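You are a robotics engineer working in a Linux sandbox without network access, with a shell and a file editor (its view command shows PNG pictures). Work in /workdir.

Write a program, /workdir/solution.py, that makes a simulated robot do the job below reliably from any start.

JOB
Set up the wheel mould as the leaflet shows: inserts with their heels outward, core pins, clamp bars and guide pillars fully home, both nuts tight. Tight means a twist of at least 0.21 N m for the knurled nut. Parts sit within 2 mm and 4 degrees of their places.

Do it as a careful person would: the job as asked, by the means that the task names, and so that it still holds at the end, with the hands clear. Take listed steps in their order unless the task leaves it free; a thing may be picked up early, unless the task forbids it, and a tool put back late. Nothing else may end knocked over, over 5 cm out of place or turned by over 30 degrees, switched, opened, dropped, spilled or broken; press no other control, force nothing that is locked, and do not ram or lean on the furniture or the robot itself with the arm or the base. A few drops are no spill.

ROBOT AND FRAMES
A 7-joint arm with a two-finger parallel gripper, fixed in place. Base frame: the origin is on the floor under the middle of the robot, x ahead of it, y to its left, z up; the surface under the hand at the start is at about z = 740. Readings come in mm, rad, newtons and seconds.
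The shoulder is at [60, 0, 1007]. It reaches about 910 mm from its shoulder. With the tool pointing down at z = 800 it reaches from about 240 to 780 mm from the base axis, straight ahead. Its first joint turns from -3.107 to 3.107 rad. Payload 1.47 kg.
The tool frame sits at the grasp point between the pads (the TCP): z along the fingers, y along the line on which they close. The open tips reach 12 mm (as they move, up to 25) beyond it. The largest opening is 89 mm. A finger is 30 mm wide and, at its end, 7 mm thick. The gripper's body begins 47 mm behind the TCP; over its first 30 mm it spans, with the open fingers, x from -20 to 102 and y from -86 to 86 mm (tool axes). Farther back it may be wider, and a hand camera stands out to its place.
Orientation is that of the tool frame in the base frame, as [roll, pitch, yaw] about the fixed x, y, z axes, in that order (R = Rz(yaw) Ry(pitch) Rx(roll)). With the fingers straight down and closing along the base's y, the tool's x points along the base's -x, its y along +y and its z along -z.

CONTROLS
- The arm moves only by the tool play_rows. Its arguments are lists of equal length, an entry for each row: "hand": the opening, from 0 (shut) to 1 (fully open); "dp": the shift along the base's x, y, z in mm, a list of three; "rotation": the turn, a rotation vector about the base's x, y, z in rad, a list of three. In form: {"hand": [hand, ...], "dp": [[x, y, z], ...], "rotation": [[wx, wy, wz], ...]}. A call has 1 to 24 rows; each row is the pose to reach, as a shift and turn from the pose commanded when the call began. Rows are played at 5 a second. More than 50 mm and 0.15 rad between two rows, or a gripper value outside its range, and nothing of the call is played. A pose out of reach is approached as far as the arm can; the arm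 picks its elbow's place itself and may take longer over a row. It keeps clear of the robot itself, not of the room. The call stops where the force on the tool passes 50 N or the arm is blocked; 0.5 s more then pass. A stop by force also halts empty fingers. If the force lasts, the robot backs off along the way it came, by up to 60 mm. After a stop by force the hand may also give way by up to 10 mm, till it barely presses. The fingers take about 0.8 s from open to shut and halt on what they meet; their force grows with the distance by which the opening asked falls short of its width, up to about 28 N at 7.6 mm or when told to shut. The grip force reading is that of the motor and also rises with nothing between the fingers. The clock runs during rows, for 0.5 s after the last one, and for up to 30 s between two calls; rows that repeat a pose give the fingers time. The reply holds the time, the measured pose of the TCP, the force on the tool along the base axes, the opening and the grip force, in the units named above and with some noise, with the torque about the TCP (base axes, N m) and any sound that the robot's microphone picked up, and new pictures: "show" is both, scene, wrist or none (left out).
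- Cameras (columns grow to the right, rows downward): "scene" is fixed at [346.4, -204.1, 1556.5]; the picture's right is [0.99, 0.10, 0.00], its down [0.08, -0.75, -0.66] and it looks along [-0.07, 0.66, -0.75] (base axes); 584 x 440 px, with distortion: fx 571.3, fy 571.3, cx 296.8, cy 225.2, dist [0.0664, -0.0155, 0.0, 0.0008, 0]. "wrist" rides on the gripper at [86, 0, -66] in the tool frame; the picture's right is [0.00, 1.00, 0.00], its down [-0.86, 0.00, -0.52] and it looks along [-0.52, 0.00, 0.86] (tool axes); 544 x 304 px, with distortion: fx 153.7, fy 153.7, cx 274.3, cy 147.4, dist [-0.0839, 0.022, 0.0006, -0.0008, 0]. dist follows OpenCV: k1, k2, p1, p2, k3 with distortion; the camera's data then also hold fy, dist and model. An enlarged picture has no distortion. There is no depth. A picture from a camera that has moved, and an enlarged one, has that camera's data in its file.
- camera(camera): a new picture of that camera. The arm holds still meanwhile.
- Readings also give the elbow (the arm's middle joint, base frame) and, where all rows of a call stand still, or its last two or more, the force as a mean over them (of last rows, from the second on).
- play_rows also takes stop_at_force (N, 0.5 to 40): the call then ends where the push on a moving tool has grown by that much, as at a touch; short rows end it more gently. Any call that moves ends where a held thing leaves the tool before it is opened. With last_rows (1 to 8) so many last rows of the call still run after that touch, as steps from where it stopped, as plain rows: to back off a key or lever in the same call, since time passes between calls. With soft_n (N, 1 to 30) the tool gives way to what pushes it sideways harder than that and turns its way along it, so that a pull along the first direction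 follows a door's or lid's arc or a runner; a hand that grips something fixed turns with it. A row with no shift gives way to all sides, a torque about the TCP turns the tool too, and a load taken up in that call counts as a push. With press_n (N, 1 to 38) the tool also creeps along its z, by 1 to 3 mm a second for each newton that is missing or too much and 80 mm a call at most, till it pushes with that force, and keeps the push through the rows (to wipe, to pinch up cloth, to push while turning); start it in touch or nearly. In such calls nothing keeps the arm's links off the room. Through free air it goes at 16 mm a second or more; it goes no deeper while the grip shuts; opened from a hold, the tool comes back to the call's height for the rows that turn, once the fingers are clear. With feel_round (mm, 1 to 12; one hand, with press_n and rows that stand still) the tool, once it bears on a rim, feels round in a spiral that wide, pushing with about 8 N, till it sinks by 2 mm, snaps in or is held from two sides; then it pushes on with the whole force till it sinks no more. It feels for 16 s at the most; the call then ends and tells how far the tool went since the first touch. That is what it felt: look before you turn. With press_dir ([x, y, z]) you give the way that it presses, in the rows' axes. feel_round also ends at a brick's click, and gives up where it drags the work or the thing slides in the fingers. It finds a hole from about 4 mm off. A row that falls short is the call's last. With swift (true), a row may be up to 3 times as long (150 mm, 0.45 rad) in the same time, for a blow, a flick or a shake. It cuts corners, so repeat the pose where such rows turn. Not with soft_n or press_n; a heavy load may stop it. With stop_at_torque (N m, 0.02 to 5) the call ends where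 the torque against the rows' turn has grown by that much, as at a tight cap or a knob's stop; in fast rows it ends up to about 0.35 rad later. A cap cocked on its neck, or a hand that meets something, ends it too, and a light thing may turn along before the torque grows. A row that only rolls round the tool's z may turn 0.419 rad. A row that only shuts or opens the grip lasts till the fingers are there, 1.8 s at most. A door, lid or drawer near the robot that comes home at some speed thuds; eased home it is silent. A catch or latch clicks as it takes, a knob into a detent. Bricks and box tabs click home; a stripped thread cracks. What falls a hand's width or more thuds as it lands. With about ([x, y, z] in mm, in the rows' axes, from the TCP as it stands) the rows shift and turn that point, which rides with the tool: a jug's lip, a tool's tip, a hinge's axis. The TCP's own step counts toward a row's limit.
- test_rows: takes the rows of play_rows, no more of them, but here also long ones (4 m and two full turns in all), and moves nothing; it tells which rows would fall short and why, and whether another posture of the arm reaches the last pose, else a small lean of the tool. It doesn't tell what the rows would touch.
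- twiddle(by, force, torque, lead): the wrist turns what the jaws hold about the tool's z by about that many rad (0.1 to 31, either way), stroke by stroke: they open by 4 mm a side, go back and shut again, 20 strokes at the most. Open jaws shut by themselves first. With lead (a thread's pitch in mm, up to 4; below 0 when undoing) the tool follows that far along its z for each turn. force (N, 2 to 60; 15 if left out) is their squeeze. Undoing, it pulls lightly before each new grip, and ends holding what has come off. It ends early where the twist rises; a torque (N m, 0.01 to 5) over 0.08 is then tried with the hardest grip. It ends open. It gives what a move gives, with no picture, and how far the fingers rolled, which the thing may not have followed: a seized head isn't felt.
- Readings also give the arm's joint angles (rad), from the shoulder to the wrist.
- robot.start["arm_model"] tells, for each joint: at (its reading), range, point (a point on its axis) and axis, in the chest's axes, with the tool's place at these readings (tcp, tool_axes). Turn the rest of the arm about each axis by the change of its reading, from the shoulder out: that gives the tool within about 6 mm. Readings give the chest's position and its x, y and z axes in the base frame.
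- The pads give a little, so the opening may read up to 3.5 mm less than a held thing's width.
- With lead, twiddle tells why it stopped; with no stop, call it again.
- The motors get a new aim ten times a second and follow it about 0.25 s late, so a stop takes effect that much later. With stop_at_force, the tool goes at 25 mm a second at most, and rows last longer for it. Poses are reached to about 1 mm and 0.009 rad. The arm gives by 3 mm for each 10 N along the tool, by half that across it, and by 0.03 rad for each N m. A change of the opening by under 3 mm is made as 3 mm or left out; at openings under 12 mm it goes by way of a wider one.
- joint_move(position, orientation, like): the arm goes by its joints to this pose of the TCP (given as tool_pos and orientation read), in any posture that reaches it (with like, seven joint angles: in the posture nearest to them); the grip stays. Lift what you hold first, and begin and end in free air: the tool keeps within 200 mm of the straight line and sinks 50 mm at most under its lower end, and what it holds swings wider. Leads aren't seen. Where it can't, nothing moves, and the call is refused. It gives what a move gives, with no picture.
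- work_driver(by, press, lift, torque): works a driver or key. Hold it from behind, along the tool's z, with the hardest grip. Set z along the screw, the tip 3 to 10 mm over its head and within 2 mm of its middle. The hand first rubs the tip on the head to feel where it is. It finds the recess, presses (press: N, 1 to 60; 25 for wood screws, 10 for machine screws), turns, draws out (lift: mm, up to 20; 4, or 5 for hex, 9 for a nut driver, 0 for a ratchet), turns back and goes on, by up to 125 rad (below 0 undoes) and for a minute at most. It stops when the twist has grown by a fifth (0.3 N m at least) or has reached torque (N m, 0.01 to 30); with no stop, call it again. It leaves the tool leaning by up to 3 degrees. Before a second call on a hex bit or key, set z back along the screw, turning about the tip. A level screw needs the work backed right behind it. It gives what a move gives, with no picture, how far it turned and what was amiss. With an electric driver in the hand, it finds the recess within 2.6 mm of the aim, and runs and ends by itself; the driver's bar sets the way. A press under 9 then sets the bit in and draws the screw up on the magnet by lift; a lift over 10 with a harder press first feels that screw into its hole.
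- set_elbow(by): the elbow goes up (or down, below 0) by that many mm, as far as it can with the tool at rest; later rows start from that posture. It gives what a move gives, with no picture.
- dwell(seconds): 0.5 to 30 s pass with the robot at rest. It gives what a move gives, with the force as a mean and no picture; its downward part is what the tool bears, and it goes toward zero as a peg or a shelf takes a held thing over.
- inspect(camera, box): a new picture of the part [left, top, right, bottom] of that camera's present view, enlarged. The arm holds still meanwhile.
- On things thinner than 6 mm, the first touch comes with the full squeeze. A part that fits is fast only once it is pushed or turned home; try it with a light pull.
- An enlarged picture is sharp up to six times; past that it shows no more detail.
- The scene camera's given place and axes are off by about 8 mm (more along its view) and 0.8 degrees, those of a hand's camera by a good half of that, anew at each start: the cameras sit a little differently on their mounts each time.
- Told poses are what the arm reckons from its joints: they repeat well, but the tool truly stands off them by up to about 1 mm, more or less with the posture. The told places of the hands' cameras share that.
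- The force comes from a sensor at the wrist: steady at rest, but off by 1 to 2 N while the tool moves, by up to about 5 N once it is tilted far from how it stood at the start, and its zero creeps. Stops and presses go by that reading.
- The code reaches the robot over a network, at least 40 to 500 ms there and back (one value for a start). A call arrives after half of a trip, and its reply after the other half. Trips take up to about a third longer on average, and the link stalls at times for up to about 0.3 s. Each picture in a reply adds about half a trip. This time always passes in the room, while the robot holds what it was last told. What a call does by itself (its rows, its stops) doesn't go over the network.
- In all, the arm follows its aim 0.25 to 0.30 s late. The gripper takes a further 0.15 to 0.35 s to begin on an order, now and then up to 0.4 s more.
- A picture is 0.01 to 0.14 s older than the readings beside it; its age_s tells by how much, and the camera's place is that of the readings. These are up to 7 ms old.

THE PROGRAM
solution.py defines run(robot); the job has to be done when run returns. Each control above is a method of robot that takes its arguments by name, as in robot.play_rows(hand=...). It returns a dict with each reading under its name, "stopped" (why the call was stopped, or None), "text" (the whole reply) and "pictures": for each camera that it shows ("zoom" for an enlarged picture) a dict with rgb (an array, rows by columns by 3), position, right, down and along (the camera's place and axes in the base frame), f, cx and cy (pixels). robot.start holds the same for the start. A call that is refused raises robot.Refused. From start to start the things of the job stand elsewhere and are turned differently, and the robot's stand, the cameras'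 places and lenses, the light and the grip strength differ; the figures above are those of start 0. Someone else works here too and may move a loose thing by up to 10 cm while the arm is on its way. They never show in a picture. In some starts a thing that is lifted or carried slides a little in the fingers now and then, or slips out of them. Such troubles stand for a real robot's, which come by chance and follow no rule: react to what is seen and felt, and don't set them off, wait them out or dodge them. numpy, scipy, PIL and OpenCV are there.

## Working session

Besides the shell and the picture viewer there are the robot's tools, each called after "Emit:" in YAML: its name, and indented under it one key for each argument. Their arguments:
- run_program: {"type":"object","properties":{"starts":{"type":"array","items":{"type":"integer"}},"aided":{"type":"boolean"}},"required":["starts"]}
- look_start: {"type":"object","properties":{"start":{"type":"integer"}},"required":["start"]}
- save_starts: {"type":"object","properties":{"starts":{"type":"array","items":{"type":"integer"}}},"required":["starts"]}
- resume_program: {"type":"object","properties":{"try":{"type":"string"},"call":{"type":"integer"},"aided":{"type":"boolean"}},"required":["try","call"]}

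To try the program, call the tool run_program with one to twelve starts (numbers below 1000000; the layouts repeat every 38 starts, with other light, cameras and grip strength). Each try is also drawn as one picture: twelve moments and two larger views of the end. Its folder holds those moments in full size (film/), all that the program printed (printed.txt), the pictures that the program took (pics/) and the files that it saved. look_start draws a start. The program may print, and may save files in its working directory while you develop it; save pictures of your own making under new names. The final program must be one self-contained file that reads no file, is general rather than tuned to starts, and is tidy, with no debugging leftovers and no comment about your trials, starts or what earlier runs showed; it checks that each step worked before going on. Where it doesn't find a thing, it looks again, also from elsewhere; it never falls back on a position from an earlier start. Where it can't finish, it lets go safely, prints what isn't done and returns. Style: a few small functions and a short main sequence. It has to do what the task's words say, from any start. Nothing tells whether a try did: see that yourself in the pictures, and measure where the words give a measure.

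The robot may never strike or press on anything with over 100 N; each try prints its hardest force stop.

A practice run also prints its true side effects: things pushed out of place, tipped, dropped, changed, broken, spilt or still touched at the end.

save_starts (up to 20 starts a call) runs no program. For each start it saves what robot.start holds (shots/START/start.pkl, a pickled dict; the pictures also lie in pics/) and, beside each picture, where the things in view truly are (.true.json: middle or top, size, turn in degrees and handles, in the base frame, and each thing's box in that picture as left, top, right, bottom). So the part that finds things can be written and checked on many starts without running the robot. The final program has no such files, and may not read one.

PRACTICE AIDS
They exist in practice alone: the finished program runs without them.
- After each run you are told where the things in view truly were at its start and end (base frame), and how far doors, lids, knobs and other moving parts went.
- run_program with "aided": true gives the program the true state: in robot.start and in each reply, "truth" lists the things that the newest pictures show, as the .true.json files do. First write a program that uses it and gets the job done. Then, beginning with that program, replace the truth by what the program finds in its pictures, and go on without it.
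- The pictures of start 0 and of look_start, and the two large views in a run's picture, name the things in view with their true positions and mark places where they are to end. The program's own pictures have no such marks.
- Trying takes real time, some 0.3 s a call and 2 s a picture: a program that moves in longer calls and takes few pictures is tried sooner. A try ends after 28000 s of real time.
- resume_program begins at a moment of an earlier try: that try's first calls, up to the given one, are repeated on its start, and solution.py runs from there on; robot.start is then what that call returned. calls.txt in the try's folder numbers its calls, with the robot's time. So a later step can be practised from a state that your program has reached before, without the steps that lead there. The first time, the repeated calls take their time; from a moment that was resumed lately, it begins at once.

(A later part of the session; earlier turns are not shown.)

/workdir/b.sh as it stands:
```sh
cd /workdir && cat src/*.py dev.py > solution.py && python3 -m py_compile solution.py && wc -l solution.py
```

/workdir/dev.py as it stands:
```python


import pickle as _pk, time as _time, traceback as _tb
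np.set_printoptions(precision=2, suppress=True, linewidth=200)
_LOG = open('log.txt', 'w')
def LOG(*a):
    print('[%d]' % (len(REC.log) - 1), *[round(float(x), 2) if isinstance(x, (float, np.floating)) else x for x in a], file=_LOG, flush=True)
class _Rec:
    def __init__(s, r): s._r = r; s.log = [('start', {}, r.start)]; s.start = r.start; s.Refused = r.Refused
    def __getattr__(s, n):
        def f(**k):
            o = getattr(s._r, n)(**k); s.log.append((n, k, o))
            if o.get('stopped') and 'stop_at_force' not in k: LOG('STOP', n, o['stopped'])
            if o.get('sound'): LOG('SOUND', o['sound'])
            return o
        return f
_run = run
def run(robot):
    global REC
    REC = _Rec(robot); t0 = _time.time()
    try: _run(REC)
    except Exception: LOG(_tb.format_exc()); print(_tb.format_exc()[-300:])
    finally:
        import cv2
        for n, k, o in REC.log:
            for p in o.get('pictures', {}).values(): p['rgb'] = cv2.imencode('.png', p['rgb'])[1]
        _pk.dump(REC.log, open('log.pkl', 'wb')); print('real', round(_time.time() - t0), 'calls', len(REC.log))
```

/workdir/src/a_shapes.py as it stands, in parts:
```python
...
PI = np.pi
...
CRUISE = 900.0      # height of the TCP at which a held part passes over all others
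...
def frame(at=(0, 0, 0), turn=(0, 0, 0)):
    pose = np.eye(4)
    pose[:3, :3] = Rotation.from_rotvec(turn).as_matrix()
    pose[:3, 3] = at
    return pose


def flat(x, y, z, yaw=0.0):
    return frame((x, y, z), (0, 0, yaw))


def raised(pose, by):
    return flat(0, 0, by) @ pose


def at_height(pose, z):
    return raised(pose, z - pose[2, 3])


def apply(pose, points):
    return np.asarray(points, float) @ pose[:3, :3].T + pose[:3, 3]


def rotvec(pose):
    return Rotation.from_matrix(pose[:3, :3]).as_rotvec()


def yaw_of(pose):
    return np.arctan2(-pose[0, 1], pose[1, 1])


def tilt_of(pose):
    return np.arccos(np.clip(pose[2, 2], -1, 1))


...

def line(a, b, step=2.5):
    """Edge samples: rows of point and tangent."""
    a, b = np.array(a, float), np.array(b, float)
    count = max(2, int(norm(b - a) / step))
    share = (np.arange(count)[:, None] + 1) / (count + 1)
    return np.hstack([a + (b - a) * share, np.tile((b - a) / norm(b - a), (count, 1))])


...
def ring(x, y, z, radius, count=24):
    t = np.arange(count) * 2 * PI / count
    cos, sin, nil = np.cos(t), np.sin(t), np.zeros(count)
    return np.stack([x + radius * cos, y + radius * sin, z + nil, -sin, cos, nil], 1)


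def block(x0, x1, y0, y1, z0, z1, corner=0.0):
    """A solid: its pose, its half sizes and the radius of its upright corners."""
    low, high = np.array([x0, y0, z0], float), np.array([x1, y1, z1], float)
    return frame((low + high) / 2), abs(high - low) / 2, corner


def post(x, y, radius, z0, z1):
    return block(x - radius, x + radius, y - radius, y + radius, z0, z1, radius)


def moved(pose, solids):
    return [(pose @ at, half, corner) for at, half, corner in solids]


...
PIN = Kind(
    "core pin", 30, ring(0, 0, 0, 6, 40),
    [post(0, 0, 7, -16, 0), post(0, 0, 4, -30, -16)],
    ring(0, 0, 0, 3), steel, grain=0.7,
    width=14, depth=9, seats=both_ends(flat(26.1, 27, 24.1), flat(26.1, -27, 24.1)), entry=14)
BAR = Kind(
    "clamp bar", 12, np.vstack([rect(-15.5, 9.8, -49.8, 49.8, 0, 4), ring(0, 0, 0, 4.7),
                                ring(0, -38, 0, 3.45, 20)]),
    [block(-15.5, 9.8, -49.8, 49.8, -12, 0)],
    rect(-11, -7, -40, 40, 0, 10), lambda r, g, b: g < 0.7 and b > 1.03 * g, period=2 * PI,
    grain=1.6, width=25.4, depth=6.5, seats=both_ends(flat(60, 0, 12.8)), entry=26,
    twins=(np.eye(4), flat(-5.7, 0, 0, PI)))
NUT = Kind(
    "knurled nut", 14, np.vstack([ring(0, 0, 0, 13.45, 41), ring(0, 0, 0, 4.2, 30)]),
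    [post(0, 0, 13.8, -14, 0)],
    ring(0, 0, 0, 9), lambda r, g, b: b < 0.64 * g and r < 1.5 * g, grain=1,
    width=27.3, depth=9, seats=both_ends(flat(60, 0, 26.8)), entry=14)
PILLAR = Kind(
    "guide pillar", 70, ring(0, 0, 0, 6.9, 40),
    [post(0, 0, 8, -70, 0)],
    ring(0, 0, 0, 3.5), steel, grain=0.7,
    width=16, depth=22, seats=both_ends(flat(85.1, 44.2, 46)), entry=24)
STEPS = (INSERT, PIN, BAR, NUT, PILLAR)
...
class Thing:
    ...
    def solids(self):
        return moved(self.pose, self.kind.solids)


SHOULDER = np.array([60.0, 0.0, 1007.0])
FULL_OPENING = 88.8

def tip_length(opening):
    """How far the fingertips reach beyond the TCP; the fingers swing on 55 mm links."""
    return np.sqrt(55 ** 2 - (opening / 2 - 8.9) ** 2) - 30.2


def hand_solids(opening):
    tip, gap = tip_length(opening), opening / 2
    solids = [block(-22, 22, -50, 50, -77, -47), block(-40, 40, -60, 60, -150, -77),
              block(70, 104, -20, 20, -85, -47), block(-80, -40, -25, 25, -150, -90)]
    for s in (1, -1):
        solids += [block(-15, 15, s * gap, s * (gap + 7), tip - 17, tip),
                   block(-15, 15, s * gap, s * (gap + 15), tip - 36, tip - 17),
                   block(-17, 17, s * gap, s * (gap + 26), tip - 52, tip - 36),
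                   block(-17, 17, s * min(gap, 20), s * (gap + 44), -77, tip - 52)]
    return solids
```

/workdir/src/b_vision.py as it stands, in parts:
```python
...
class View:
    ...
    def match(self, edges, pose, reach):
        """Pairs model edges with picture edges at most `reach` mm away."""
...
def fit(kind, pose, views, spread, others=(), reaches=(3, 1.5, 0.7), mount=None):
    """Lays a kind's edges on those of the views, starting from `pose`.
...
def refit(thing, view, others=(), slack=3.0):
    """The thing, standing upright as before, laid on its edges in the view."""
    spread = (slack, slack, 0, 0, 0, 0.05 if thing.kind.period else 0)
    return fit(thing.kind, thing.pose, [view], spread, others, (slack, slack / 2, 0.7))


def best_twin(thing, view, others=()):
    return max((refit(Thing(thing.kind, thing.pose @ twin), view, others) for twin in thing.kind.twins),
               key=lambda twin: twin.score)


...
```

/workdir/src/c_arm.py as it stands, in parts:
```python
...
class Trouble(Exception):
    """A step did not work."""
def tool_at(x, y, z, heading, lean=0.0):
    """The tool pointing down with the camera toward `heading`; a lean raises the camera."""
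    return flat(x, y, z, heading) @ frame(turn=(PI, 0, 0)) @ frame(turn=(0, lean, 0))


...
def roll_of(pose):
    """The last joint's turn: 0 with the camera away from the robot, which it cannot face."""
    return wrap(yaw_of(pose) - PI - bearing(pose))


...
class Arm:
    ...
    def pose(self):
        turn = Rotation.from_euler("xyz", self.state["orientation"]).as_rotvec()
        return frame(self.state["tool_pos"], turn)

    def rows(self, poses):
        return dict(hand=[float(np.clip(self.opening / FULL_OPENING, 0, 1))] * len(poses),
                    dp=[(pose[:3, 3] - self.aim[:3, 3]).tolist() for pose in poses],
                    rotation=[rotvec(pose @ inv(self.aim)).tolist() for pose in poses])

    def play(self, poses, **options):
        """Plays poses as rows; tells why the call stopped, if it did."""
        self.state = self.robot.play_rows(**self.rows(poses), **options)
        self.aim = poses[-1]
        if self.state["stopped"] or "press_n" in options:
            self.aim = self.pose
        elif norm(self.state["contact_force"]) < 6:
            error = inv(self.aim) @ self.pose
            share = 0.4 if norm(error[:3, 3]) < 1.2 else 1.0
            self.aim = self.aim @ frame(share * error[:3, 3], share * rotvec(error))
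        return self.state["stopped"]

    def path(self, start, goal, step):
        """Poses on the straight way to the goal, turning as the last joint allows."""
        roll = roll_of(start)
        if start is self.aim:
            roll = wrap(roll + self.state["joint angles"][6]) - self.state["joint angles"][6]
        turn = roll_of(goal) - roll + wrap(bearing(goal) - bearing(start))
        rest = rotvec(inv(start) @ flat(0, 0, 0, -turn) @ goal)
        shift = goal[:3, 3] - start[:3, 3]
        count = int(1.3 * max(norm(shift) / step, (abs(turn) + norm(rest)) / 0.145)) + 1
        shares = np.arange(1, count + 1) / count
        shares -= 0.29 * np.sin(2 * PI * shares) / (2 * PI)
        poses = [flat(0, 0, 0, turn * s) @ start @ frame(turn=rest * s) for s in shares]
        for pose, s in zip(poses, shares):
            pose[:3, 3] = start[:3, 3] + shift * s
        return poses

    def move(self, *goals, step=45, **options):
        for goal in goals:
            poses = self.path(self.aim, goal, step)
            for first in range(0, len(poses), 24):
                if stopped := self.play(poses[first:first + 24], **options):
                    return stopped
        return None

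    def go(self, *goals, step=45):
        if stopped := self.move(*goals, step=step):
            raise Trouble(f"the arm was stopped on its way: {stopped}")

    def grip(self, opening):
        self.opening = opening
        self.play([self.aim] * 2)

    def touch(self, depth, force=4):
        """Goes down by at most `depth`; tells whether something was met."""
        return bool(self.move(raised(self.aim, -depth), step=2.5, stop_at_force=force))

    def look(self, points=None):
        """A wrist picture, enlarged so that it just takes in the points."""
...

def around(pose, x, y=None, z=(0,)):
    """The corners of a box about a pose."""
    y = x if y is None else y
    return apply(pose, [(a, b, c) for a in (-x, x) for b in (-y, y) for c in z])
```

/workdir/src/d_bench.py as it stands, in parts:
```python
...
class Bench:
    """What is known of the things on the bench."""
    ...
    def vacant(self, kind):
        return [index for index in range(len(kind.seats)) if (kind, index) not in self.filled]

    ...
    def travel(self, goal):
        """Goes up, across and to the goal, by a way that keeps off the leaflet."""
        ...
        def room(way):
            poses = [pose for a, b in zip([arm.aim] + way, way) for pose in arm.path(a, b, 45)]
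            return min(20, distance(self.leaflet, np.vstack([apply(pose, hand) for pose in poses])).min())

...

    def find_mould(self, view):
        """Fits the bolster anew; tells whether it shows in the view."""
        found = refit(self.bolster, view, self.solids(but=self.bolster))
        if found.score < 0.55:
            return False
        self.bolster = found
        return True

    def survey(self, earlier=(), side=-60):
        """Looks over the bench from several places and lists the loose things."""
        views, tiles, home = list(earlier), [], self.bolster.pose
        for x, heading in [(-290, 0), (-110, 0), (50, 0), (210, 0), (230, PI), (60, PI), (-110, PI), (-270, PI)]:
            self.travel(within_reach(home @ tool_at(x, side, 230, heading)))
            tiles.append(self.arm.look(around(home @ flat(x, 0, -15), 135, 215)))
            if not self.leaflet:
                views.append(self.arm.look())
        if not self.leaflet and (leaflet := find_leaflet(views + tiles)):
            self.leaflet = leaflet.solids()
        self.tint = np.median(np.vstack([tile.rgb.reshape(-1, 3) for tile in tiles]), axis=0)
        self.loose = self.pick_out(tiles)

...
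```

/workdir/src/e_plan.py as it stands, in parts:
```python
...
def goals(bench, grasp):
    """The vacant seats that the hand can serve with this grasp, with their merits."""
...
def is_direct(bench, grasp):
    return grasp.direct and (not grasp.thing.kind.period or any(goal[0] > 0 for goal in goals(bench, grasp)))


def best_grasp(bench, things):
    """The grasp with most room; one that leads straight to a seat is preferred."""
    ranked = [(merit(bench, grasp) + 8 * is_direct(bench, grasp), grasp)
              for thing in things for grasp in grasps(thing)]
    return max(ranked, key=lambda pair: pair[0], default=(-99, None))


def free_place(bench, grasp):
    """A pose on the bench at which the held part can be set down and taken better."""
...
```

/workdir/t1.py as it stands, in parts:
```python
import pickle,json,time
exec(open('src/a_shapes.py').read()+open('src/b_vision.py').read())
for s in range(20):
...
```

```bash
cd /workdir && python3 - <<'EOF'
s=open('src/a_shapes.py').read()
a=s.index('def hand_solids')
s=s[:a]+'''def hand_solids(opening):
    tip, gap = tip_length(opening), opening / 2
    solids = [block(-22, 22, -50, 50, -77, -47), block(-40, 40, -60, 60, -150, -77),
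              block(70, 104, -20, 20, -85, -47), block(-80, -40, -25, 25, -150, -90)]
    for s in (1, -1):
        solids += [block(-15, 15, s * gap, s * (gap + 7), tip - 8, tip),
                   block(-15, 15, s * gap, s * (gap + 12.5), tip - 43, tip - 8),
                   block(-23, 23, s * gap, s * (gap + 24), tip - 55, tip - 43),
                   block(-23, 23, s * min(gap, 20), s * max(gap + 44, 58), -77, tip - 55)]
    return solids
'''
s=s.replace("- 30.2","- 30.6")
s=s.replace("ring(0, 0, 0, 6, 40),\n    [post(0, 0, 7, -16, 0), post(0, 0, 4, -30, -16)]","ring(0, 0, 0, 6.03, 40),\n    [post(0, 0, 7, -15, 0), post(0, 0, 4, -30, -15)]")
s=s.replace("flat(26.1, 27, 24.1), flat(26.1, -27, 24.1)), entry=14","flat(26.1, 27, 23.2), flat(26.1, -27, 23.2)), entry=15").replace("width=14, depth=9","width=14, depth=8")
s=s.replace("ring(0, 0, 0, 13.45, 41), ring(0, 0, 0, 4.2, 30)","ring(0, 0, 0, 13.3, 41), ring(0, 0, 0, 4.15, 30)")
s=s.replace("ring(0, 0, 0, 6.9, 40)","ring(0, 0, 0, 6.8, 40)").replace("flat(85.1, 44.2, 46)), entry=24","flat(85.1, 44.2, 46.9)), entry=23")
s=s.replace("width=25.4, depth=6.5","width=25.4, depth=6")
s=s.replace('''        return moved(self.pose, self.kind.solids)
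''','''        return moved(self.pose, self.kind.solids)

    def bounds(self, margin=8):
        return around(self.pose, *abs(self.kind.edges[:, :2]).max(0) + margin, z=(0, -self.kind.height))
''')
s=s.replace('''def line(a''','''def around(pose, x, y, z=(0,)):
    """The corners of a box about a pose."""
    return apply(pose, [(a, b, c) for a in (-x, x) for b in (-y, y) for c in z])


def line(a''')
open('src/a_shapes.py','w').write(s)
s=open('src/c_arm.py').read()
s=s[:s.index('\n\ndef around')]
a=s.index('    def play'); b=s.index('    def path')
s=s[:a]+'''    def play(self, poses, **options):
        """Plays poses as rows; tells why the call stopped, if it did."""
        self.state = self.robot.play_rows(**self.rows(poses), **options)
        self.aim, load = poses[-1], self.state["contact_force"][2]
        if self.state["stopped"] or "press_n" in options:
            self.aim = raised(self.pose, -0.35 * max(0, load - 2))
        elif load < 4:
            error = inv(self.aim) @ self.pose
            share = 0.4 if norm(error[:3, 3]) < 1.2 else 1.0
            self.aim = self.aim @ frame(share * error[:3, 3], share * rotvec(error))
        return self.state["stopped"]

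'''+s[b:]
s=s.replace('''            poses = self.path(self.aim, goal, step)
''','''            poses = self.path(self.aim, goal, step) + [goal] * 2 * (goal is goals[-1])
''')
s=s.replace('''    def grip(self''','''    def close_in(self, goal):
        """Goes down the last 6 mm to the goal in steps that each mend the error left."""
        for height in (4.5, 3, 1.5, 0):
            self.aim = self.pose
            self.go(raised(goal, height))
        self.aim = self.pose

    def grip(self''')
open('src/c_arm.py','w').write(s)
s=open('src/d_bench.py').read()
a=s.index('    def find_mould'); b=s.index('    def survey')
s=s[:a]+'''    def check_bolster(self, held=()):
        """Fits the bolster anew from where the hand is."""
        view = self.arm.look(around(self.bolster.pose, 105, 67))
        others = self.solids(but=self.bolster) + list(held)
        found = refit(self.bolster, view, others)
        LOG('bolster', found.score, (inv(self.bolster.pose) @ found.pose)[:2, 3])
        if found.score < 0.5:
            raise Trouble("the bolster is not where it was")
        self.bolster = found

'''+s[b:]
open('src/d_bench.py','w').write(s)
EOF
cat > src/f_job.py <<'EOF'


# ---------------------------------------------------------------- handling

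def sight(bench, thing):
    """Fits a loose part anew in a close picture."""
    view = bench.arm.look(thing.bounds(12))
    found = best_twin(thing, view, bench.solids(but=thing))
    LOG('sight', found.score, found.pose[:2, 3] - thing.pose[:2, 3])
    if found.score < 0.55:
        raise Trouble(f"the {thing.kind.name} is not where it was")
    thing.pose = found.pose


def take(bench, grasp):
    arm, thing = bench.arm, grasp.thing
    arm.grip(grasp.width + SLACK)
    bench.travel(at_height(grasp.tool, CRUISE))
    sight(bench, thing)
    arm.go(at_height(grasp.tool, CRUISE), raised(grasp.tool, thing.kind.depth + 25))
    sight(bench, thing)
    arm.go(raised(grasp.tool, thing.kind.depth + 6))
    if arm.move(grasp.tool, step=4, stop_at_force=6):
        raise Trouble(f"the fingers met something beside the {thing.kind.name}")
    arm.grip(0)
    if abs(arm.state["opening"] - grasp.width) > 3:
        raise Trouble(f"the fingers missed the {thing.kind.name}")
    grasp.hold = inv(arm.pose) @ thing.pose
    grasp.hold[1, 3] = (grasp.hold[:3, :3] @ ((2.85, 0, 0) if thing.kind is BAR else (0, 0, 0)))[1]
    bench.loose.remove(thing)


def check_hold(bench, grasp):
    """Measures how the part lies in the fingers; it may have slid."""
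    arm, kind = bench.arm, grasp.thing.kind
    held = Thing(kind, arm.pose @ grasp.hold)
    found = fit(kind, held.pose, [arm.look(held.bounds(12))], (3, 3, 3, 0.05, 0.05, 0.03), reaches=(5, 3, 1.5, 0.7, 0.4))
    hold = inv(arm.pose) @ found.pose
    LOG('hand', kind.name, found.score, hold[:3, 3] - grasp.hold[:3, 3], np.degrees(rotvec(hold @ inv(grasp.hold))), arm.state['opening'])
    if found.score < 0.6 or abs(arm.state["opening"] - grasp.width) > 3:
        raise Trouble(f"the {kind.name} has slipped")
    if norm(rotvec(hold @ inv(grasp.hold))) < 0.03:
        hold[:3, :3] = grasp.hold[:3, :3]
    grasp.hold = hold
    return found


def set_aside(bench, grasp):
    arm, thing = bench.arm, grasp.thing
    thing.pose = free_place(bench, grasp)
    LOG('aside', (inv(bench.bolster.pose) @ thing.pose)[:2, 3], roll_of(grasp.tool))
    bench.travel(raised(grasp.tool, 15))
    check_hold(bench, grasp)
    arm.go(raised(grasp.tool, 5))
    met = arm.touch(8, force=3)
    LOG('set', met, arm.pose[2, 3] - grasp.tool[2, 3])
    arm.grip(grasp.width + SLACK)
    bench.loose.append(thing)


def lower(arm, goal, name):
    """Lowers the held part to the goal, feeling for the way where it bears on a rim."""
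    for attempt in range(4):
        met = arm.move(raised(goal, -1.5), step=2, stop_at_force=6 if attempt == 0 else 10)
        LOG('down', bool(met), (inv(goal) @ arm.pose)[:3, 3] * (1, 1, -1))
        if arm.pose[2, 3] < goal[2, 3] + 1.5:
            return
        arm.play([arm.aim] * 4, press_n=12, feel_round=3)
        LOG('feel', (arm.state['stopped'] or '')[16:60], (inv(goal) @ arm.pose)[:3, 3] * (1, 1, -1), arm.state['contact_force'])
        arm.move(arm.pose)
        if arm.pose[2, 3] < goal[2, 3] + 1.5:
            return
        goal = at_height(arm.pose, goal[2, 3])
    raise Trouble(f"the {name} does not go in")


def tighten(arm, seat):
    """Runs the nut down its stud; the tool is set on the stud's axis before each go."""
    def twiddle(by, torque):
        arm.state = arm.robot.twiddle(by=by, force=20, torque=torque, lead=1.25)
        arm.aim, arm.opening = arm.pose, arm.state["opening"]
        LOG('twiddle', arm.state['stopped'], arm.state['fingers rolled'], arm.pose[:3, 3] - seat[:3, 3])
        return arm.state["stopped"] or ""

    for _ in range(6):
        if "torque asked" in twiddle(31, 0.25):
            twiddle(1, 0.31)
            return
        arm.go(tool_at(*seat[:2, 3], arm.aim[2, 3], yaw_of(arm.aim) + PI))
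    raise Trouble("the nut does not get tight")


def install(bench, grasp):
    arm, kind = bench.arm, grasp.thing.kind
    _, index, seat = max(goals(bench, grasp), key=lambda goal: goal[0])

    def tool(height):
        return raised(bench.bolster.pose @ seat @ inv(grasp.hold), height)

    bench.travel(at_height(tool(0), CRUISE))
    bench.check_bolster(check_hold(bench, grasp).solids())
    arm.go(at_height(tool(0), CRUISE), tool(kind.entry + 14))
    bench.check_bolster(check_hold(bench, grasp).solids())
    arm.go(tool(kind.entry + 8))
    arm.close_in(tool(kind.entry + 2))
    LOG('over', (inv(tool(kind.entry + 2)) @ arm.pose)[:3, 3] * (1, 1, -1), np.degrees(rotvec(inv(tool(0)) @ arm.pose)))
    lower(arm, tool({BAR: 8, NUT: 8}.get(kind, 0)), kind.name)
    if kind is NUT:
        tighten(arm, bench.bolster.pose @ seat)
    arm.grip(grasp.width + SLACK)
    arm.go(raised(arm.aim, 45))
    placed = Thing(kind, bench.bolster.pose @ kind.seats[index])
    found = fit(kind, placed.pose, [arm.look(placed.bounds())], (2, 2, 4, 0, 0, 0.02), reaches=(4, 3, 1.5, 0.7, 0.4))
    LOG('SEATED', kind.name, index, found.score, (inv(placed.pose) @ found.pose)[:3, 3])
    bench.filled.append((kind, index))


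def run(robot):
    arm = Arm(robot)
    bench = Bench(arm)
    fails = 0
    LOG(bench.bolster.score, bench.bolster.pose[:2, 3], arm.mount[:3, 3], rotvec(arm.mount) * 1000)
    LOG(len(bench.loose), [t.kind.name[-3:] + '%.2f' % t.score for t in bench.loose[-4:]])
    for kind in STEPS:
        while bench.vacant(kind):
            try:
                score, grasp = best_grasp(bench, [thing for thing in bench.loose if thing.kind is kind])
                if grasp is None:
                    raise Trouble(f"no {kind.name} is to be seen")
                direct = is_direct(bench, grasp)
                LOG('GRASP', kind.name, score, direct, grasp.thing.pose[:2, 3], roll_of(grasp.tool), PI - tilt_of(grasp.tool), room(bench.solids(but=grasp.thing), grasp.tool, grasp.width + SLACK))
                take(bench, grasp)
                (install if direct else set_aside)(bench, grasp)
            except Trouble as trouble:
                LOG('TROUBLE', trouble, arm.state['opening'])
                fails += 1
                if fails > 3 or (arm.opening == 0 and arm.state['opening'] > 5):
                    raise
                arm.go(at_height(arm.aim, CRUISE))
                arm.grip(FULL_OPENING)
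                bench.survey()
                LOG(len(bench.loose), [t.kind.name[-3:] + '%.2f' % t.score for t in bench.loose[-4:]])
    arm.go(at_height(arm.aim, CRUISE + 50))
EOF
sed -i "s/print(_tb.format_exc()\[-300:\])/print(_tb.format_exc()[-90:])/" dev.py; sh b.sh
```

```text
983 solution.py
```

Emit:
run_program:
  starts: [0,1,2,4,5,8]

```text
start 0: the program ran to its end; ended at 576 s after 309 calls; force stops 0; side effects: md bar1 is still touched; picture: runs/011_start0/film.png
truly, at the start (base frame, mm): cavity insert middle [216.0, 623.0, 753.0], turned -172.0 degrees; core pin middle [397.0, 193.0, 755.0], turned 119.0 degrees; cavity insert middle [179.0, 508.0, 753.0], turned 107.0 degrees; core pin middle [368.0, 271.0, 755.0], turned -170.0 degrees; cavity insert middle [135.0, 669.0, 753.0], turned -144.0 degrees; core pin middle [462.0, 200.0, 755.0], turned -81.0 degrees; cavity insert middle [59.0, 424.0, 753.0], turned 33.0 degrees; core pin middle [322.0, 164.0, 755.0], turned -140.0 degrees; clamp bar middle [125.0, 385.0, 746.0], turned 141.0 degrees; guide pillar middle [117.0, 471.0, 775.0], turned -82.0 degrees; clamp bar middle [231.0, 280.0, 746.0], turned 133.0 degrees; guide pillar middle [13.0, 466.0, 775.0], turned -10.0 degrees; knurled nut middle [283.0, 213.0, 747.0], turned 117.0 degrees; knurled nut middle [583.0, 284.0, 747.0], turned 136.0 degrees; mould bolster middle [323.0, 423.0, 767.0], turned -45.0 degrees; red tape gun middle [-125.0, 702.0, 769.0], turned -25.0 degrees
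truly, at the end (base frame, mm): cavity insert middle [357.0, 416.0, 767.0], turned -45.0 degrees; core pin middle [355.0, 418.0, 775.0], turned -165.0 degrees; cavity insert middle [316.0, 457.0, 767.0], turned 135.0 degrees; core pin middle [318.0, 455.0, 775.0], turned -95.0 degrees; cavity insert middle [320.0, 378.0, 767.0], turned -45.0 degrees; core pin middle [280.0, 416.0, 775.0], turned -95.0 degrees; cavity insert middle [278.0, 418.0, 767.0], turned 135.0 degrees; core pin middle [317.0, 380.0, 775.0], turned -65.0 degrees; clamp bar middle [125.0, 385.0, 746.0], turned 141.0 degrees; guide pillar middle [117.0, 471.0, 775.0], turned -82.0 degrees; clamp bar middle [278.0, 458.0, 794.0], turned 138.0 degrees; guide pillar middle [13.0, 466.0, 775.0], turned -10.0 degrees; knurled nut middle [283.0, 213.0, 747.0], turned 117.0 degrees; knurled nut middle [583.0, 284.0, 747.0], turned 136.0 degrees; mould bolster middle [323.0, 423.0, 767.0], turned -45.0 degrees; core pin holder middle [491.0, 301.0, 750.0], turned -45.0 degrees
se Trouble(f"the {name} does not go in")
<run_path>.Trouble: the clamp bar does not go in

real 338 calls 310

start 1: the program ran to its end; ended at 1145 s after 481 calls; force stops 0; side effects: none; picture: runs/011_start1/film.png
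truly, at the start (base frame, mm): cavity insert middle [414.0, 243.0, 753.0], turned -178.0 degrees; core pin middle [585.0, 231.0, 755.0], turned -1.0 degrees; cavity insert middle [83.0, 534.0, 753.0], turned 118.0 degrees; core pin middle [563.0, 432.0, 755.0], turned 19.0 degrees; cavity insert middle [231.0, 648.0, 753.0], turned 157.0 degrees; core pin middle [515.0, 481.0, 755.0], turned -138.0 degrees; cavity insert middle [299.0, 532.0, 753.0], turned 58.0 degrees; core pin middle [546.0, 383.0, 755.0], turned 18.0 degrees; clamp bar middle [308.0, 285.0, 746.0], turned 7.0 degrees; guide pillar middle [191.0, 426.0, 775.0], turned -13.0 degrees; clamp bar middle [464.0, 149.0, 746.0], turned -3.0 degrees; guide pillar middle [122.0, 486.0, 775.0], turned -40.0 degrees; knurled nut middle [494.0, 253.0, 747.0], turned -109.0 degrees; knurled nut middle [715.0, 347.0, 747.0], turned -62.0 degrees; mould bolster middle [394.0, 422.0, 767.0], turned -45.0 degrees; red tape gun middle [-54.0, 702.0, 769.0], turned -25.0 degrees
truly, at the end (base frame, mm): cavity insert middle [390.0, 378.0, 767.0], turned -45.0 degrees; core pin middle [426.0, 417.0, 775.0], turned 73.0 degrees; cavity insert middle [349.0, 419.0, 767.0], turned 135.0 degrees; core pin middle [390.0, 455.0, 775.0], turned 34.0 degrees; cavity insert middle [388.0, 457.0, 767.0], turned 135.0 degrees; core pin middle [388.0, 380.0, 775.0], turned -123.0 degrees; cavity insert middle [428.0, 415.0, 767.0], turned -45.0 degrees; core pin middle [351.0, 417.0, 775.0], turned -27.0 degrees; clamp bar middle [429.0, 377.0, 774.0], turned -45.0 degrees; guide pillar middle [298.0, 446.0, 779.0], turned 32.0 degrees; clamp bar middle [348.0, 458.0, 774.0], turned 135.0 degrees; guide pillar middle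 [480.0, 388.0, 779.0], turned -145.0 degrees; knurled nut middle [431.0, 375.0, 787.0], turned -62.0 degrees; knurled nut middle [347.0, 460.0, 787.0], turned -9.0 degrees; mould bolster middle [394.0, 422.0, 767.0], turned -45.0 degrees; core pin holder middle [562.0, 301.0, 750.0], turned -45.0 degrees
real 632 calls 482

start 2: the program ran to its end; ended at 1037 s after 507 calls; force stops 0; side effects: none; picture: runs/011_start2/film.png
truly, at the start (base frame, mm): cavity insert middle [151.0, 477.0, 753.0], turned -150.0 degrees; core pin middle [267.0, 657.0, 755.0], turned 98.0 degrees; cavity insert middle [215.0, 762.0, 753.0], turned -28.0 degrees; core pin middle [646.0, 420.0, 755.0], turned -69.0 degrees; cavity insert middle [323.0, 734.0, 753.0], turned 120.0 degrees; core pin middle [570.0, 308.0, 755.0], turned 48.0 degrees; cavity insert middle [81.0, 562.0, 753.0], turned 12.0 degrees; core pin middle [608.0, 390.0, 755.0], turned -33.0 degrees; clamp bar middle [248.0, 463.0, 746.0], turned -138.0 degrees; guide pillar middle [155.0, 584.0, 775.0], turned -71.0 degrees; clamp bar middle [380.0, 337.0, 746.0], turned 111.0 degrees; guide pillar middle [88.0, 650.0, 775.0], turned -24.0 degrees; knurled nut middle [570.0, 487.0, 747.0], turned 149.0 degrees; knurled nut middle [406.0, 253.0, 747.0], turned 104.0 degrees; core pin holder middle [527.0, 407.0, 750.0], turned -45.0 degrees; mould bolster middle [359.0, 529.0, 767.0], turned -45.0 degrees
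truly, at the end (base frame, mm): cavity insert middle [355.0, 484.0, 767.0], turned -45.0 degrees; core pin middle [354.0, 561.0, 775.0], turned 154.0 degrees; cavity insert middle [393.0, 522.0, 767.0], turned -45.0 degrees; core pin middle [352.0, 486.0, 775.0], turned 5.0 degrees; cavity insert middle [352.0, 563.0, 767.0], turned 135.0 degrees; core pin middle [316.0, 523.0, 775.0], turned 33.0 degrees; cavity insert middle [314.0, 525.0, 767.0], turned 135.0 degrees; core pin middle [391.0, 524.0, 775.0], turned 42.0 degrees; clamp bar middle [394.0, 482.0, 774.0], turned -45.0 degrees; guide pillar middle [445.0, 494.0, 779.0], turned -146.0 degrees; clamp bar middle [313.0, 564.0, 774.0], turned 135.0 degrees; guide pillar middle [263.0, 552.0, 779.0], turned -99.0 degrees; knurled nut middle [396.0, 481.0, 787.0], turned 86.0 degrees; knurled nut middle [311.0, 566.0, 787.0], turned 65.0 degrees; mould bolster middle [359.0, 529.0, 767.0], turned -45.0 degrees; core pin holder middle [527.0, 407.0, 750.0], turned -45.0 degrees
real 616 calls 508

start 4: the program ran to its end; ended at 1001 s after 446 calls; force stops 0; side effects: none; picture: runs/011_start4/film.png
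truly, at the start (base frame, mm): cavity insert middle [227.0, 393.0, 753.0], turned -21.0 degrees; core pin middle [428.0, 308.0, 755.0], turned -156.0 degrees; cavity insert middle [-11.0, 575.0, 753.0], turned -8.0 degrees; core pin middle [435.0, 483.0, 755.0], turned -131.0 degrees; cavity insert middle [249.0, 782.0, 753.0], turned 33.0 degrees; core pin middle [470.0, 314.0, 755.0], turned -105.0 degrees; cavity insert middle [130.0, 464.0, 753.0], turned -27.0 degrees; core pin middle [402.0, 375.0, 755.0], turned 158.0 degrees; clamp bar middle [91.0, 701.0, 746.0], turned -160.0 degrees; guide pillar middle [102.0, 581.0, 775.0], turned -59.0 degrees; clamp bar middle [334.0, 322.0, 746.0], turned -42.0 degrees; guide pillar middle [124.0, 543.0, 775.0], turned -36.0 degrees; knurled nut middle [362.0, 222.0, 747.0], turned -117.0 degrees; knurled nut middle [567.0, 386.0, 747.0], turned -47.0 degrees; mould bolster middle [288.0, 529.0, 767.0], turned -45.0 degrees; core pin holder middle [456.0, 407.0, 750.0], turned -45.0 degrees
truly, at the end (base frame, mm): cavity insert middle [243.0, 525.0, 767.0], turned 135.0 degrees; core pin middle [319.0, 524.0, 775.0], turned -81.0 degrees; cavity insert middle [284.0, 484.0, 767.0], turned -45.0 degrees; core pin middle [281.0, 486.0, 775.0], turned -56.0 degrees; cavity insert middle [281.0, 563.0, 767.0], turned 135.0 degrees; core pin middle [283.0, 561.0, 775.0], turned -31.0 degrees; cavity insert middle [322.0, 522.0, 767.0], turned -45.0 degrees; core pin middle [245.0, 523.0, 775.0], turned -128.0 degrees; clamp bar middle [242.0, 564.0, 774.0], turned 135.0 degrees; guide pillar middle [191.0, 552.0, 779.0], turned -14.0 degrees; clamp bar middle [323.0, 483.0, 774.0], turned -45.0 degrees; guide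 pillar middle [374.0, 494.0, 779.0], turned -21.0 degrees; knurled nut middle [240.0, 566.0, 787.0], turned -152.0 degrees; knurled nut middle [325.0, 481.0, 787.0], turned 34.0 degrees; mould bolster middle [288.0, 529.0, 767.0], turned -45.0 degrees; core pin holder middle [456.0, 407.0, 750.0], turned -45.0 degrees
real 573 calls 447

start 5: the program ran to its end; ended at 1076 s after 448 calls; force stops 0; side effects: none; picture: runs/011_start5/film.png
truly, at the start (base frame, mm): cavity insert middle [268.0, 293.0, 753.0], turned 27.0 degrees; core pin middle [583.0, 205.0, 755.0], turned 35.0 degrees; cavity insert middle [235.0, 521.0, 753.0], turned 25.0 degrees; core pin middle [405.0, 239.0, 755.0], turned -146.0 degrees; cavity insert middle [202.0, 377.0, 753.0], turned -113.0 degrees; core pin middle [666.0, 303.0, 755.0], turned -138.0 degrees; cavity insert middle [110.0, 546.0, 753.0], turned 101.0 degrees; core pin middle [265.0, 180.0, 755.0], turned -65.0 degrees; clamp bar middle [219.0, 252.0, 746.0], turned -140.0 degrees; guide pillar middle [122.0, 322.0, 775.0], turned -58.0 degrees; clamp bar middle [493.0, 155.0, 746.0], turned -101.0 degrees; guide pillar middle [221.0, 431.0, 775.0], turned -41.0 degrees; knurled nut middle [374.0, 164.0, 747.0], turned 23.0 degrees; knurled nut middle [696.0, 340.0, 747.0], turned -127.0 degrees; mould bolster middle [359.0, 387.0, 767.0], turned -45.0 degrees; mould leaflet middle [490.0, 594.0, 873.0], turned -50.0 degrees
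truly, at the end (base frame, mm): cavity insert middle [352.0, 422.0, 767.0], turned 135.0 degrees; core pin middle [354.0, 420.0, 775.0], turned 20.0 degrees; cavity insert middle [393.0, 380.0, 767.0], turned -45.0 degrees; core pin middle [353.0, 345.0, 775.0], turned -71.0 degrees; cavity insert middle [355.0, 343.0, 767.0], turned -45.0 degrees; core pin middle [391.0, 383.0, 775.0], turned -63.0 degrees; cavity insert middle [314.0, 383.0, 767.0], turned 135.0 degrees; core pin middle [317.0, 381.0, 775.0], turned -110.0 degrees; clamp bar middle [313.0, 422.0, 774.0], turned 135.0 degrees; guide pillar middle [262.0, 411.0, 779.0], turned -133.0 degrees; clamp bar middle [394.0, 341.0, 774.0], turned -45.0 degrees; guide pillar middle [444.0, 353.0, 779.0], turned -26.0 degrees; knurled nut middle [396.0, 340.0, 787.0], turned 80.0 degrees; knurled nut middle [311.0, 424.0, 787.0], turned -75.0 degrees; mould bolster middle [359.0, 387.0, 767.0], turned -45.0 degrees; core pin holder middle [527.0, 265.0, 750.0], turned -45.0 degrees
real 612 calls 449

start 8: the program ran to its end; ended at 1002 s after 490 calls; force stops 0; side effects: none; picture: runs/011_start8/film.png
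truly, at the start (base frame, mm): cavity insert middle [321.0, 386.0, 753.0], turned -41.0 degrees; core pin middle [379.0, 309.0, 755.0], turned 143.0 degrees; cavity insert middle [177.0, 779.0, 753.0], turned -15.0 degrees; core pin middle [419.0, 603.0, 755.0], turned -166.0 degrees; cavity insert middle [80.0, 588.0, 753.0], turned 72.0 degrees; core pin middle [343.0, 332.0, 755.0], turned -108.0 degrees; cavity insert middle [124.0, 482.0, 753.0], turned -39.0 degrees; core pin middle [326.0, 285.0, 755.0], turned 58.0 degrees; clamp bar middle [253.0, 359.0, 746.0], turned 39.0 degrees; guide pillar middle [186.0, 543.0, 775.0], turned -24.0 degrees; clamp bar middle [457.0, 362.0, 746.0], turned -50.0 degrees; guide pillar middle [205.0, 459.0, 775.0], turned -68.0 degrees; knurled nut middle [403.0, 204.0, 747.0], turned 138.0 degrees; knurled nut middle [591.0, 293.0, 747.0], turned 165.0 degrees; mould bolster middle [394.0, 493.0, 767.0], turned -45.0 degrees
truly, at the end (base frame, mm): cavity insert middle [428.0, 486.0, 767.0], turned -45.0 degrees; core pin middle [390.0, 525.0, 775.0], turned 98.0 degrees; cavity insert middle [387.0, 527.0, 767.0], turned 135.0 degrees; core pin middle [426.0, 489.0, 775.0], turned -121.0 degrees; cavity insert middle [349.0, 489.0, 767.0], turned 135.0 degrees; core pin middle [387.0, 450.0, 775.0], turned -153.0 degrees; cavity insert middle [389.0, 448.0, 767.0], turned -45.0 degrees; core pin middle [351.0, 488.0, 775.0], turned 13.0 degrees; clamp bar middle [348.0, 529.0, 774.0], turned 134.0 degrees; guide pillar middle [298.0, 517.0, 779.0], turned 21.0 degrees; clamp bar middle [429.0, 447.0, 774.0], turned -45.0 degrees; guide pillar middle [480.0, 458.0, 779.0], turned -143.0 degrees; knurled nut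 middle [431.0, 445.0, 787.0], turned -170.0 degrees; knurled nut middle [346.0, 530.0, 787.0], turned -142.0 degrees; mould bolster middle [394.0, 493.0, 767.0], turned -45.0 degrees; core pin holder middle [562.0, 371.0, 750.0], turned -45.0 degrees
real 608 calls 491
```

```bash
cd /workdir; cat > s.sh <<'EOF'
for d in runs/$1_start*; do echo "== $d"; grep -E "TROUBLE|STOP|SOUND|aside|set |feel|Trouble|Error" $d/log.txt | grep -v -E "twiddle the twist at|it sank and" | cut -c1-170; done
EOF
sh s.sh 011; grep -A14 "GRASP clamp" runs/011_start0/log.txt | cut -c1-150
```

```text
== runs/011_start0
[102] aside [-220.   30.] -0.06
[107] set True -0.17
[299] feel  [ 4.03  7.27 26.13] [0.2, 0.5, -2.1]
[302] feel  [-1.77 -2.13 18.53] [-0.6, -2.1, 6.5]
[305] feel  [-3.81 -1.86 18.37] [1.1, 0.1, 5.3]
[308] feel  [ 2.24 -3.18 12.82] [-2.0, 2.7, -1.9]
[309] TROUBLE the clamp bar does not go in 25.5
    (install if direct else set_aside)(bench, grasp)
    raise Trouble(f"the {name} does not go in")
<run_path>.Trouble: the clamp bar does not go in
== runs/011_start1
[128] TROUBLE the fingers missed the insert 0.0
[385] aside [ 220. -170.] 0.15
[390] set True 2.78
== runs/011_start2
[101] aside [-140. -170.] -0.11
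[106] set True 0.47
[144] aside [-140. -170.] -0.12
[145] STOP play_rows stopped in row 4: the held thing left the tool; the commanded pose is now the measured one
[145] TROUBLE the arm was stopped on its way: stopped in row 4: the held thing left the tool; the commanded pose is now the measured one 0.0
[173] aside [-140. -170.] -0.12
[178] set True 0.92
[297] aside [-140. -170.] -0.11
[302] set True 2.31
== runs/011_start4
[130] aside [   0. -170.] -0.02
[135] set True 4.67
== runs/011_start5
[354] aside [ 240. -170.] -0.0
[359] set True -0.54
== runs/011_start8
[128] aside [-260. -170.] -0.22
[133] set True -0.03
[243] TROUBLE no core pin is to be seen 20.9
[265] TROUBLE the core pin is not where it was 20.9
[273] GRASP clamp bar 17.87 True [227.73 281.69] -0.26 0.0 33.9
[277] sight 0.88 [0.09 0.25]
[280] sight 0.9 [-0.33 -0.42]
[286] hand clamp bar 0.83 [ 0.21 -0.74  0.21] [-0.14  0.03 -0.09] 25.5
[287] bolster 0.58 [-0.21  0.06]
[290] hand clamp bar 0.88 [ 0.01  0.34 -0.74] [-0.15  0.05 -0.18] 25.5
[291] bolster 0.63 [ 0.16 -0.14]
[296] over [ 2.28  4.08 31.93] [0.23 0.63 1.11]
[298] down False [ 3.76  5.72 37.63]
[299] feel  [ 4.03  7.27 26.13] [0.2, 0.5, -2.1]
[301] down False [ 0.55 -0.06 18.72]
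[302] feel  [-1.77 -2.13 18.53] [-0.6, -2.1, 6.5]
[304] down True [ 0.4  -0.22 18.52]
[305] feel  [-3.81 -1.86 18.37] [1.1, 0.1, 5.3]
[307] down True [-0.28 -0.54 18.23]
```

```bash
cd /workdir && cat > st.py <<'EOF'
import sys,glob,re,numpy as np,collections
np.set_printoptions(precision=2,suppress=True,linewidth=200)
D=collections.defaultdict(list)
for f in sorted(g for a in sys.argv[1:] for g in glob.glob(f'runs/{a}_start*/log.txt')):
    kind=''
    for l in open(f):
        m=re.match(r'\[\d+\] (\w+) (.*)',l)
        if not m: continue
        key,rest=m.groups(); nums=[float(x) for x in re.findall(r'-?\d+\.?\d*(?:e-?\d+)?',rest)]
        if key=='GRASP': kind=re.match(r'[a-z ]+',rest).group().strip(); D[key,kind].append([nums[0],nums[-1]])
        if key in('hand','sight','bolster','over','SEATED'): D[key,kind].append(nums)
        if key=='down': D[key,kind].append([('True' in rest)*1.]+nums)
for k in sorted(D):
    a=np.array(D[k]); print(k,len(a),'\n   med',np.median(a,0),'min',a.min(0),'max',a.max(0))
EOF
python3 st.py 011; grep -h twiddle runs/011_start*/log.txt | grep -v STOP | cut -c1-120 | head -24
```

```text
('GRASP', 'clamp bar') 11 
   med [17.58 36.37] min [14.01  6.04] max [17.98 76.71]
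('GRASP', 'core pin') 26 
   med [17.95 20.16] min [8.95 2.78] max [18.   53.51]
('GRASP', 'guide pillar') 10 
   med [17.96 49.36] min [17.94 11.78] max [ 17.98 114.65]
('GRASP', 'insert') 31 
   med [17.33 32.12] min [6.36 1.69] max [  17.99 1000.  ]
('GRASP', 'knurled nut') 12 
   med [17.95 41.45] min [ 6.6  10.08] max [ 18.  112.5]
('SEATED', 'clamp bar') 10 
   med [ 0.5   0.84  0.73 -0.07 -0.17] min [ 0.    0.76  0.31 -0.81 -0.82] max [1.   0.88 0.94 0.07 0.4 ]
('SEATED', 'core pin') 24 
   med [ 1.5   1.   -0.03 -0.09 -0.18] min [ 0.    0.93 -0.55 -0.8  -0.87] max [3.   1.   1.1  0.82 0.8 ]
('SEATED', 'guide pillar') 10 
   med [ 0.5   1.    0.12 -0.03 -0.33] min [ 0.    0.95 -0.91 -0.35 -0.76] max [1.   1.   1.38 0.7  0.83]
('SEATED', 'insert') 24 
   med [1.5  0.93 0.12 0.07 0.56] min [ 0.    0.91 -0.87 -0.39 -0.6 ] max [3.   0.97 0.85 0.64 1.67]
('SEATED', 'knurled nut') 10 
   med [ 0.5   0.96 -0.03  0.28 -0.17] min [ 0.    0.85 -0.92 -0.77 -0.67] max [1.   1.   0.83 0.75 1.29]
('bolster', 'clamp bar') 22 
   med [ 0.69  0.   -0.07] min [ 0.58 -0.89 -0.74] max [0.81 1.01 0.69]
('bolster', 'core pin') 48 
   med [ 0.89 -0.02 -0.04] min [ 0.71 -0.61 -0.79] max [0.97 0.78 0.68]
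('bolster', 'guide pillar') 20 
   med [ 0.8  -0.11  0.02] min [ 0.7  -0.92 -0.67] max [0.98 0.3  0.54]
('bolster', 'insert') 48 
   med [0.74 0.08 0.08] min [ 0.56 -0.74 -0.83] max [0.84 0.53 0.68]
('bolster', 'knurled nut') 20 
   med [0.86 0.02 0.05] min [ 0.77 -0.59 -0.51] max [0.94 0.65 0.65]
('down', 'clamp bar') 14 
   med [0.   0.4  0.01 4.23] min [ 0.   -0.45 -0.67 -1.66] max [ 1.    3.76  5.72 37.63]
('down', 'core pin') 24 
   med [0.   0.2  0.12 0.07] min [ 0.   -0.34 -0.61 -0.98] max [ 1.    0.74  1.2  15.89]
('down', 'guide pillar') 10 
   med [0.   0.24 0.14 0.39] min [ 0.   -0.45 -0.2  -0.5 ] max [1.   0.79 0.42 1.66]
('down', 'insert') 24 
   med [0.   0.1  0.21 0.42] min [ 0.   -0.68 -0.39 -0.26] max [1.   0.69 0.83 0.83]
('down', 'knurled nut') 10 
   med [ 0.   -0.46  0.4  -0.29] min [ 0.   -1.11 -0.33 -1.1 ] max [1.   0.06 0.75 5.52]
('hand', 'clamp bar') 22 
   med [ 0.88  0.16  0.03 -0.12 -0.1   0.36  0.03 25.5 ] min [ 0.8  -0.63 -0.74 -0.89 -0.38 -0.14 -0.27 25.5 ] max [ 0.99  1.34  0.66  3.04  0.51  0.68  0.32 25.6 ]
('hand', 'core pin') 49 
   med [ 0.97  0.16  0.01 -0.32  0.25  0.13  0.   14.  ] min [ 0.85 -1.02 -0.78 -1.47 -1.41 -0.31 -0.01 13.5 ] max [ 1.    1.28  0.9   0.35  2.7   0.54  0.1  14.1 ]
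('hand', 'guide pillar') 20 
   med [ 1.    0.17  0.04 -0.1   0.25  0.27  0.   16.  ] min [ 0.9  -0.6  -0.43 -1.5  -0.51 -0.09 -0.   15.9 ] max [ 1.    1.15  0.76  0.54  0.66  0.65 -0.   16.  ]
('hand', 'insert') 53 
   med [ 0.91  0.03  0.14 -0.1   0.06 -0.42  0.   36.  ] min [ 0.81 -1.2  -0.61 -0.82 -0.97 -0.99 -0.65 36.  ] max [ 0.99  1.01  0.65  3.71  0.67  0.77  0.63 36.1 ]
('hand', 'knurled nut') 22 
   med [ 0.99 -0.02  0.09 -0.02 -0.24  0.25  0.   27.  ] min [ 0.87 -1.37 -0.45 -2.03 -0.62 -0.46 -0.12 26.2 ] max [ 1.    1.93  0.65  2.68  0.61  0.86  0.02 28.  ]
('over', 'clamp bar') 11 
   med [ 0.02  0.24 -0.06  0.    0.    0.07] min [-0.39 -0.64 -1.03 -0.18 -0.63 -0.25] max [ 2.28  4.08 31.93  0.23  0.63  1.11]
('over', 'core pin') 24 
   med [-0.02 -0.04 -0.03  0.    0.    0.06] min [-1.16 -0.55 -0.94 -0.3  -0.52 -0.36] max [0.64 0.95 0.9  0.47 0.52 0.46]
('over', 'guide pillar') 10 
   med [ 0.38 -0.18 -0.01  0.    0.   -0.03] min [-0.09 -0.63 -0.62 -0.11 -0.11 -0.34] max [0.99 0.81 0.49 0.29 0.29 0.41]
('over', 'insert') 24 
   med [ 0.01 -0.04 -0.06  0.07  0.    0.03] min [-0.77 -0.7  -0.85 -0.12 -0.57 -0.32] max [0.84 1.24 0.72 0.47 0.34 0.34]
('over', 'knurled nut') 10 
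   med [-0.01 -0.07  0.04  0.    0.   -0.01] min [-0.35 -0.39 -0.46 -0.35 -0.34 -0.23] max [0.67 0.44 0.44 0.18 0.23 0.42]
('sight', 'clamp bar') 22 
   med [ 0.93  0.05 -0.09] min [ 0.83 -1.27 -1.1 ] max [1.   0.66 0.44]
('sight', 'core pin') 51 
   med [ 1.   -0.14 -0.27] min [ 0.   -0.91 -1.64] max [1.   0.73 0.72]
('sight', 'guide pillar') 20 
   med [ 0.88  0.03 -0.14] min [ 0.62 -0.86 -1.01] max [1.   0.36 0.34]
('sight', 'insert') 62 
   med [ 0.93 -0.01 -0.04] min [ 0.73 -1.3  -0.91] max [1.   0.87 1.23]
('sight', 'knurled nut') 24 
   med [ 0.89 -0.29 -0.21] min [ 0.76 -0.89 -1.07] max [0.97 0.66 0.28]
[366] twiddle None 20.07 [ 0.62 -0.03 21.8 ]
[370] twiddle the twist at the wrist rose to the torque asked for 17.45 [ 0.12 -0.23 20.6 ]
[371] twiddle the twist at the wrist rose to the torque asked for 0.02 [ 0.12  0.27 20.6 ]
[416] twiddle None 19.2 [ 0.47 -0.63 18.  ]
[418] twiddle None 16.23 [-0.13 -0.43 16.7 ]
[422] twiddle the twist at the wrist rose to the torque asked for 2.74 [ 0.07 -0.43 16.6 ]
[423] twiddle the twist at the wrist rose to the torque asked for 0.02 [ 0.07 -0.13 16.6 ]
[411] twiddle None 17.98 [ 0.82  0.63 19.3 ]
[415] twiddle the twist at the wrist rose to the torque asked for 20.14 [ 0.72  0.33 15.5 ]
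[416] twiddle None 0.99 [ 0.82  0.13 15.6 ]
[444] twiddle None 17.98 [-0.22  0.43 18.6 ]
[448] twiddle the twist at the wrist rose to the torque asked for 20.26 [-0.62  0.33 15.7 ]
[449] twiddle None 0.99 [-1.12  0.93 15.4 ]
[350] twiddle None 15.71 [ 0.26  1.26 22.3 ]
[352] twiddle None 17.8 [-0.44  1.16 19.7 ]
[354] twiddle the twist at the wrist rose to the torque asked for 4.52 [-0.04  0.76 19.3 ]
[355] twiddle the twist at the wrist rose to the torque asked for 0.37 [ 0.06  0.76 19.2 ]
[383] twiddle None 19.9 [ 0.13  0.58 19.7 ]
[387] twiddle the twist at the wrist rose to the torque asked for 17.49 [ 0.03  0.78 17.2 ]
[388] twiddle the twist at the wrist rose to the torque asked for 0.02 [ 0.03  0.78 17.2 ]
[336] twiddle None 20.07 [ 0.38  0.05 20.  ]
[340] twiddle the twist at the wrist rose to the torque asked for 17.44 [ 0.38  0.15 17.6 ]
[341] twiddle the twist at the wrist rose to the torque asked for 0.02 [ 0.18  0.45 17.7 ]
[385] twiddle None 19.37 [ 0.25  0.4  19.6 ]
```

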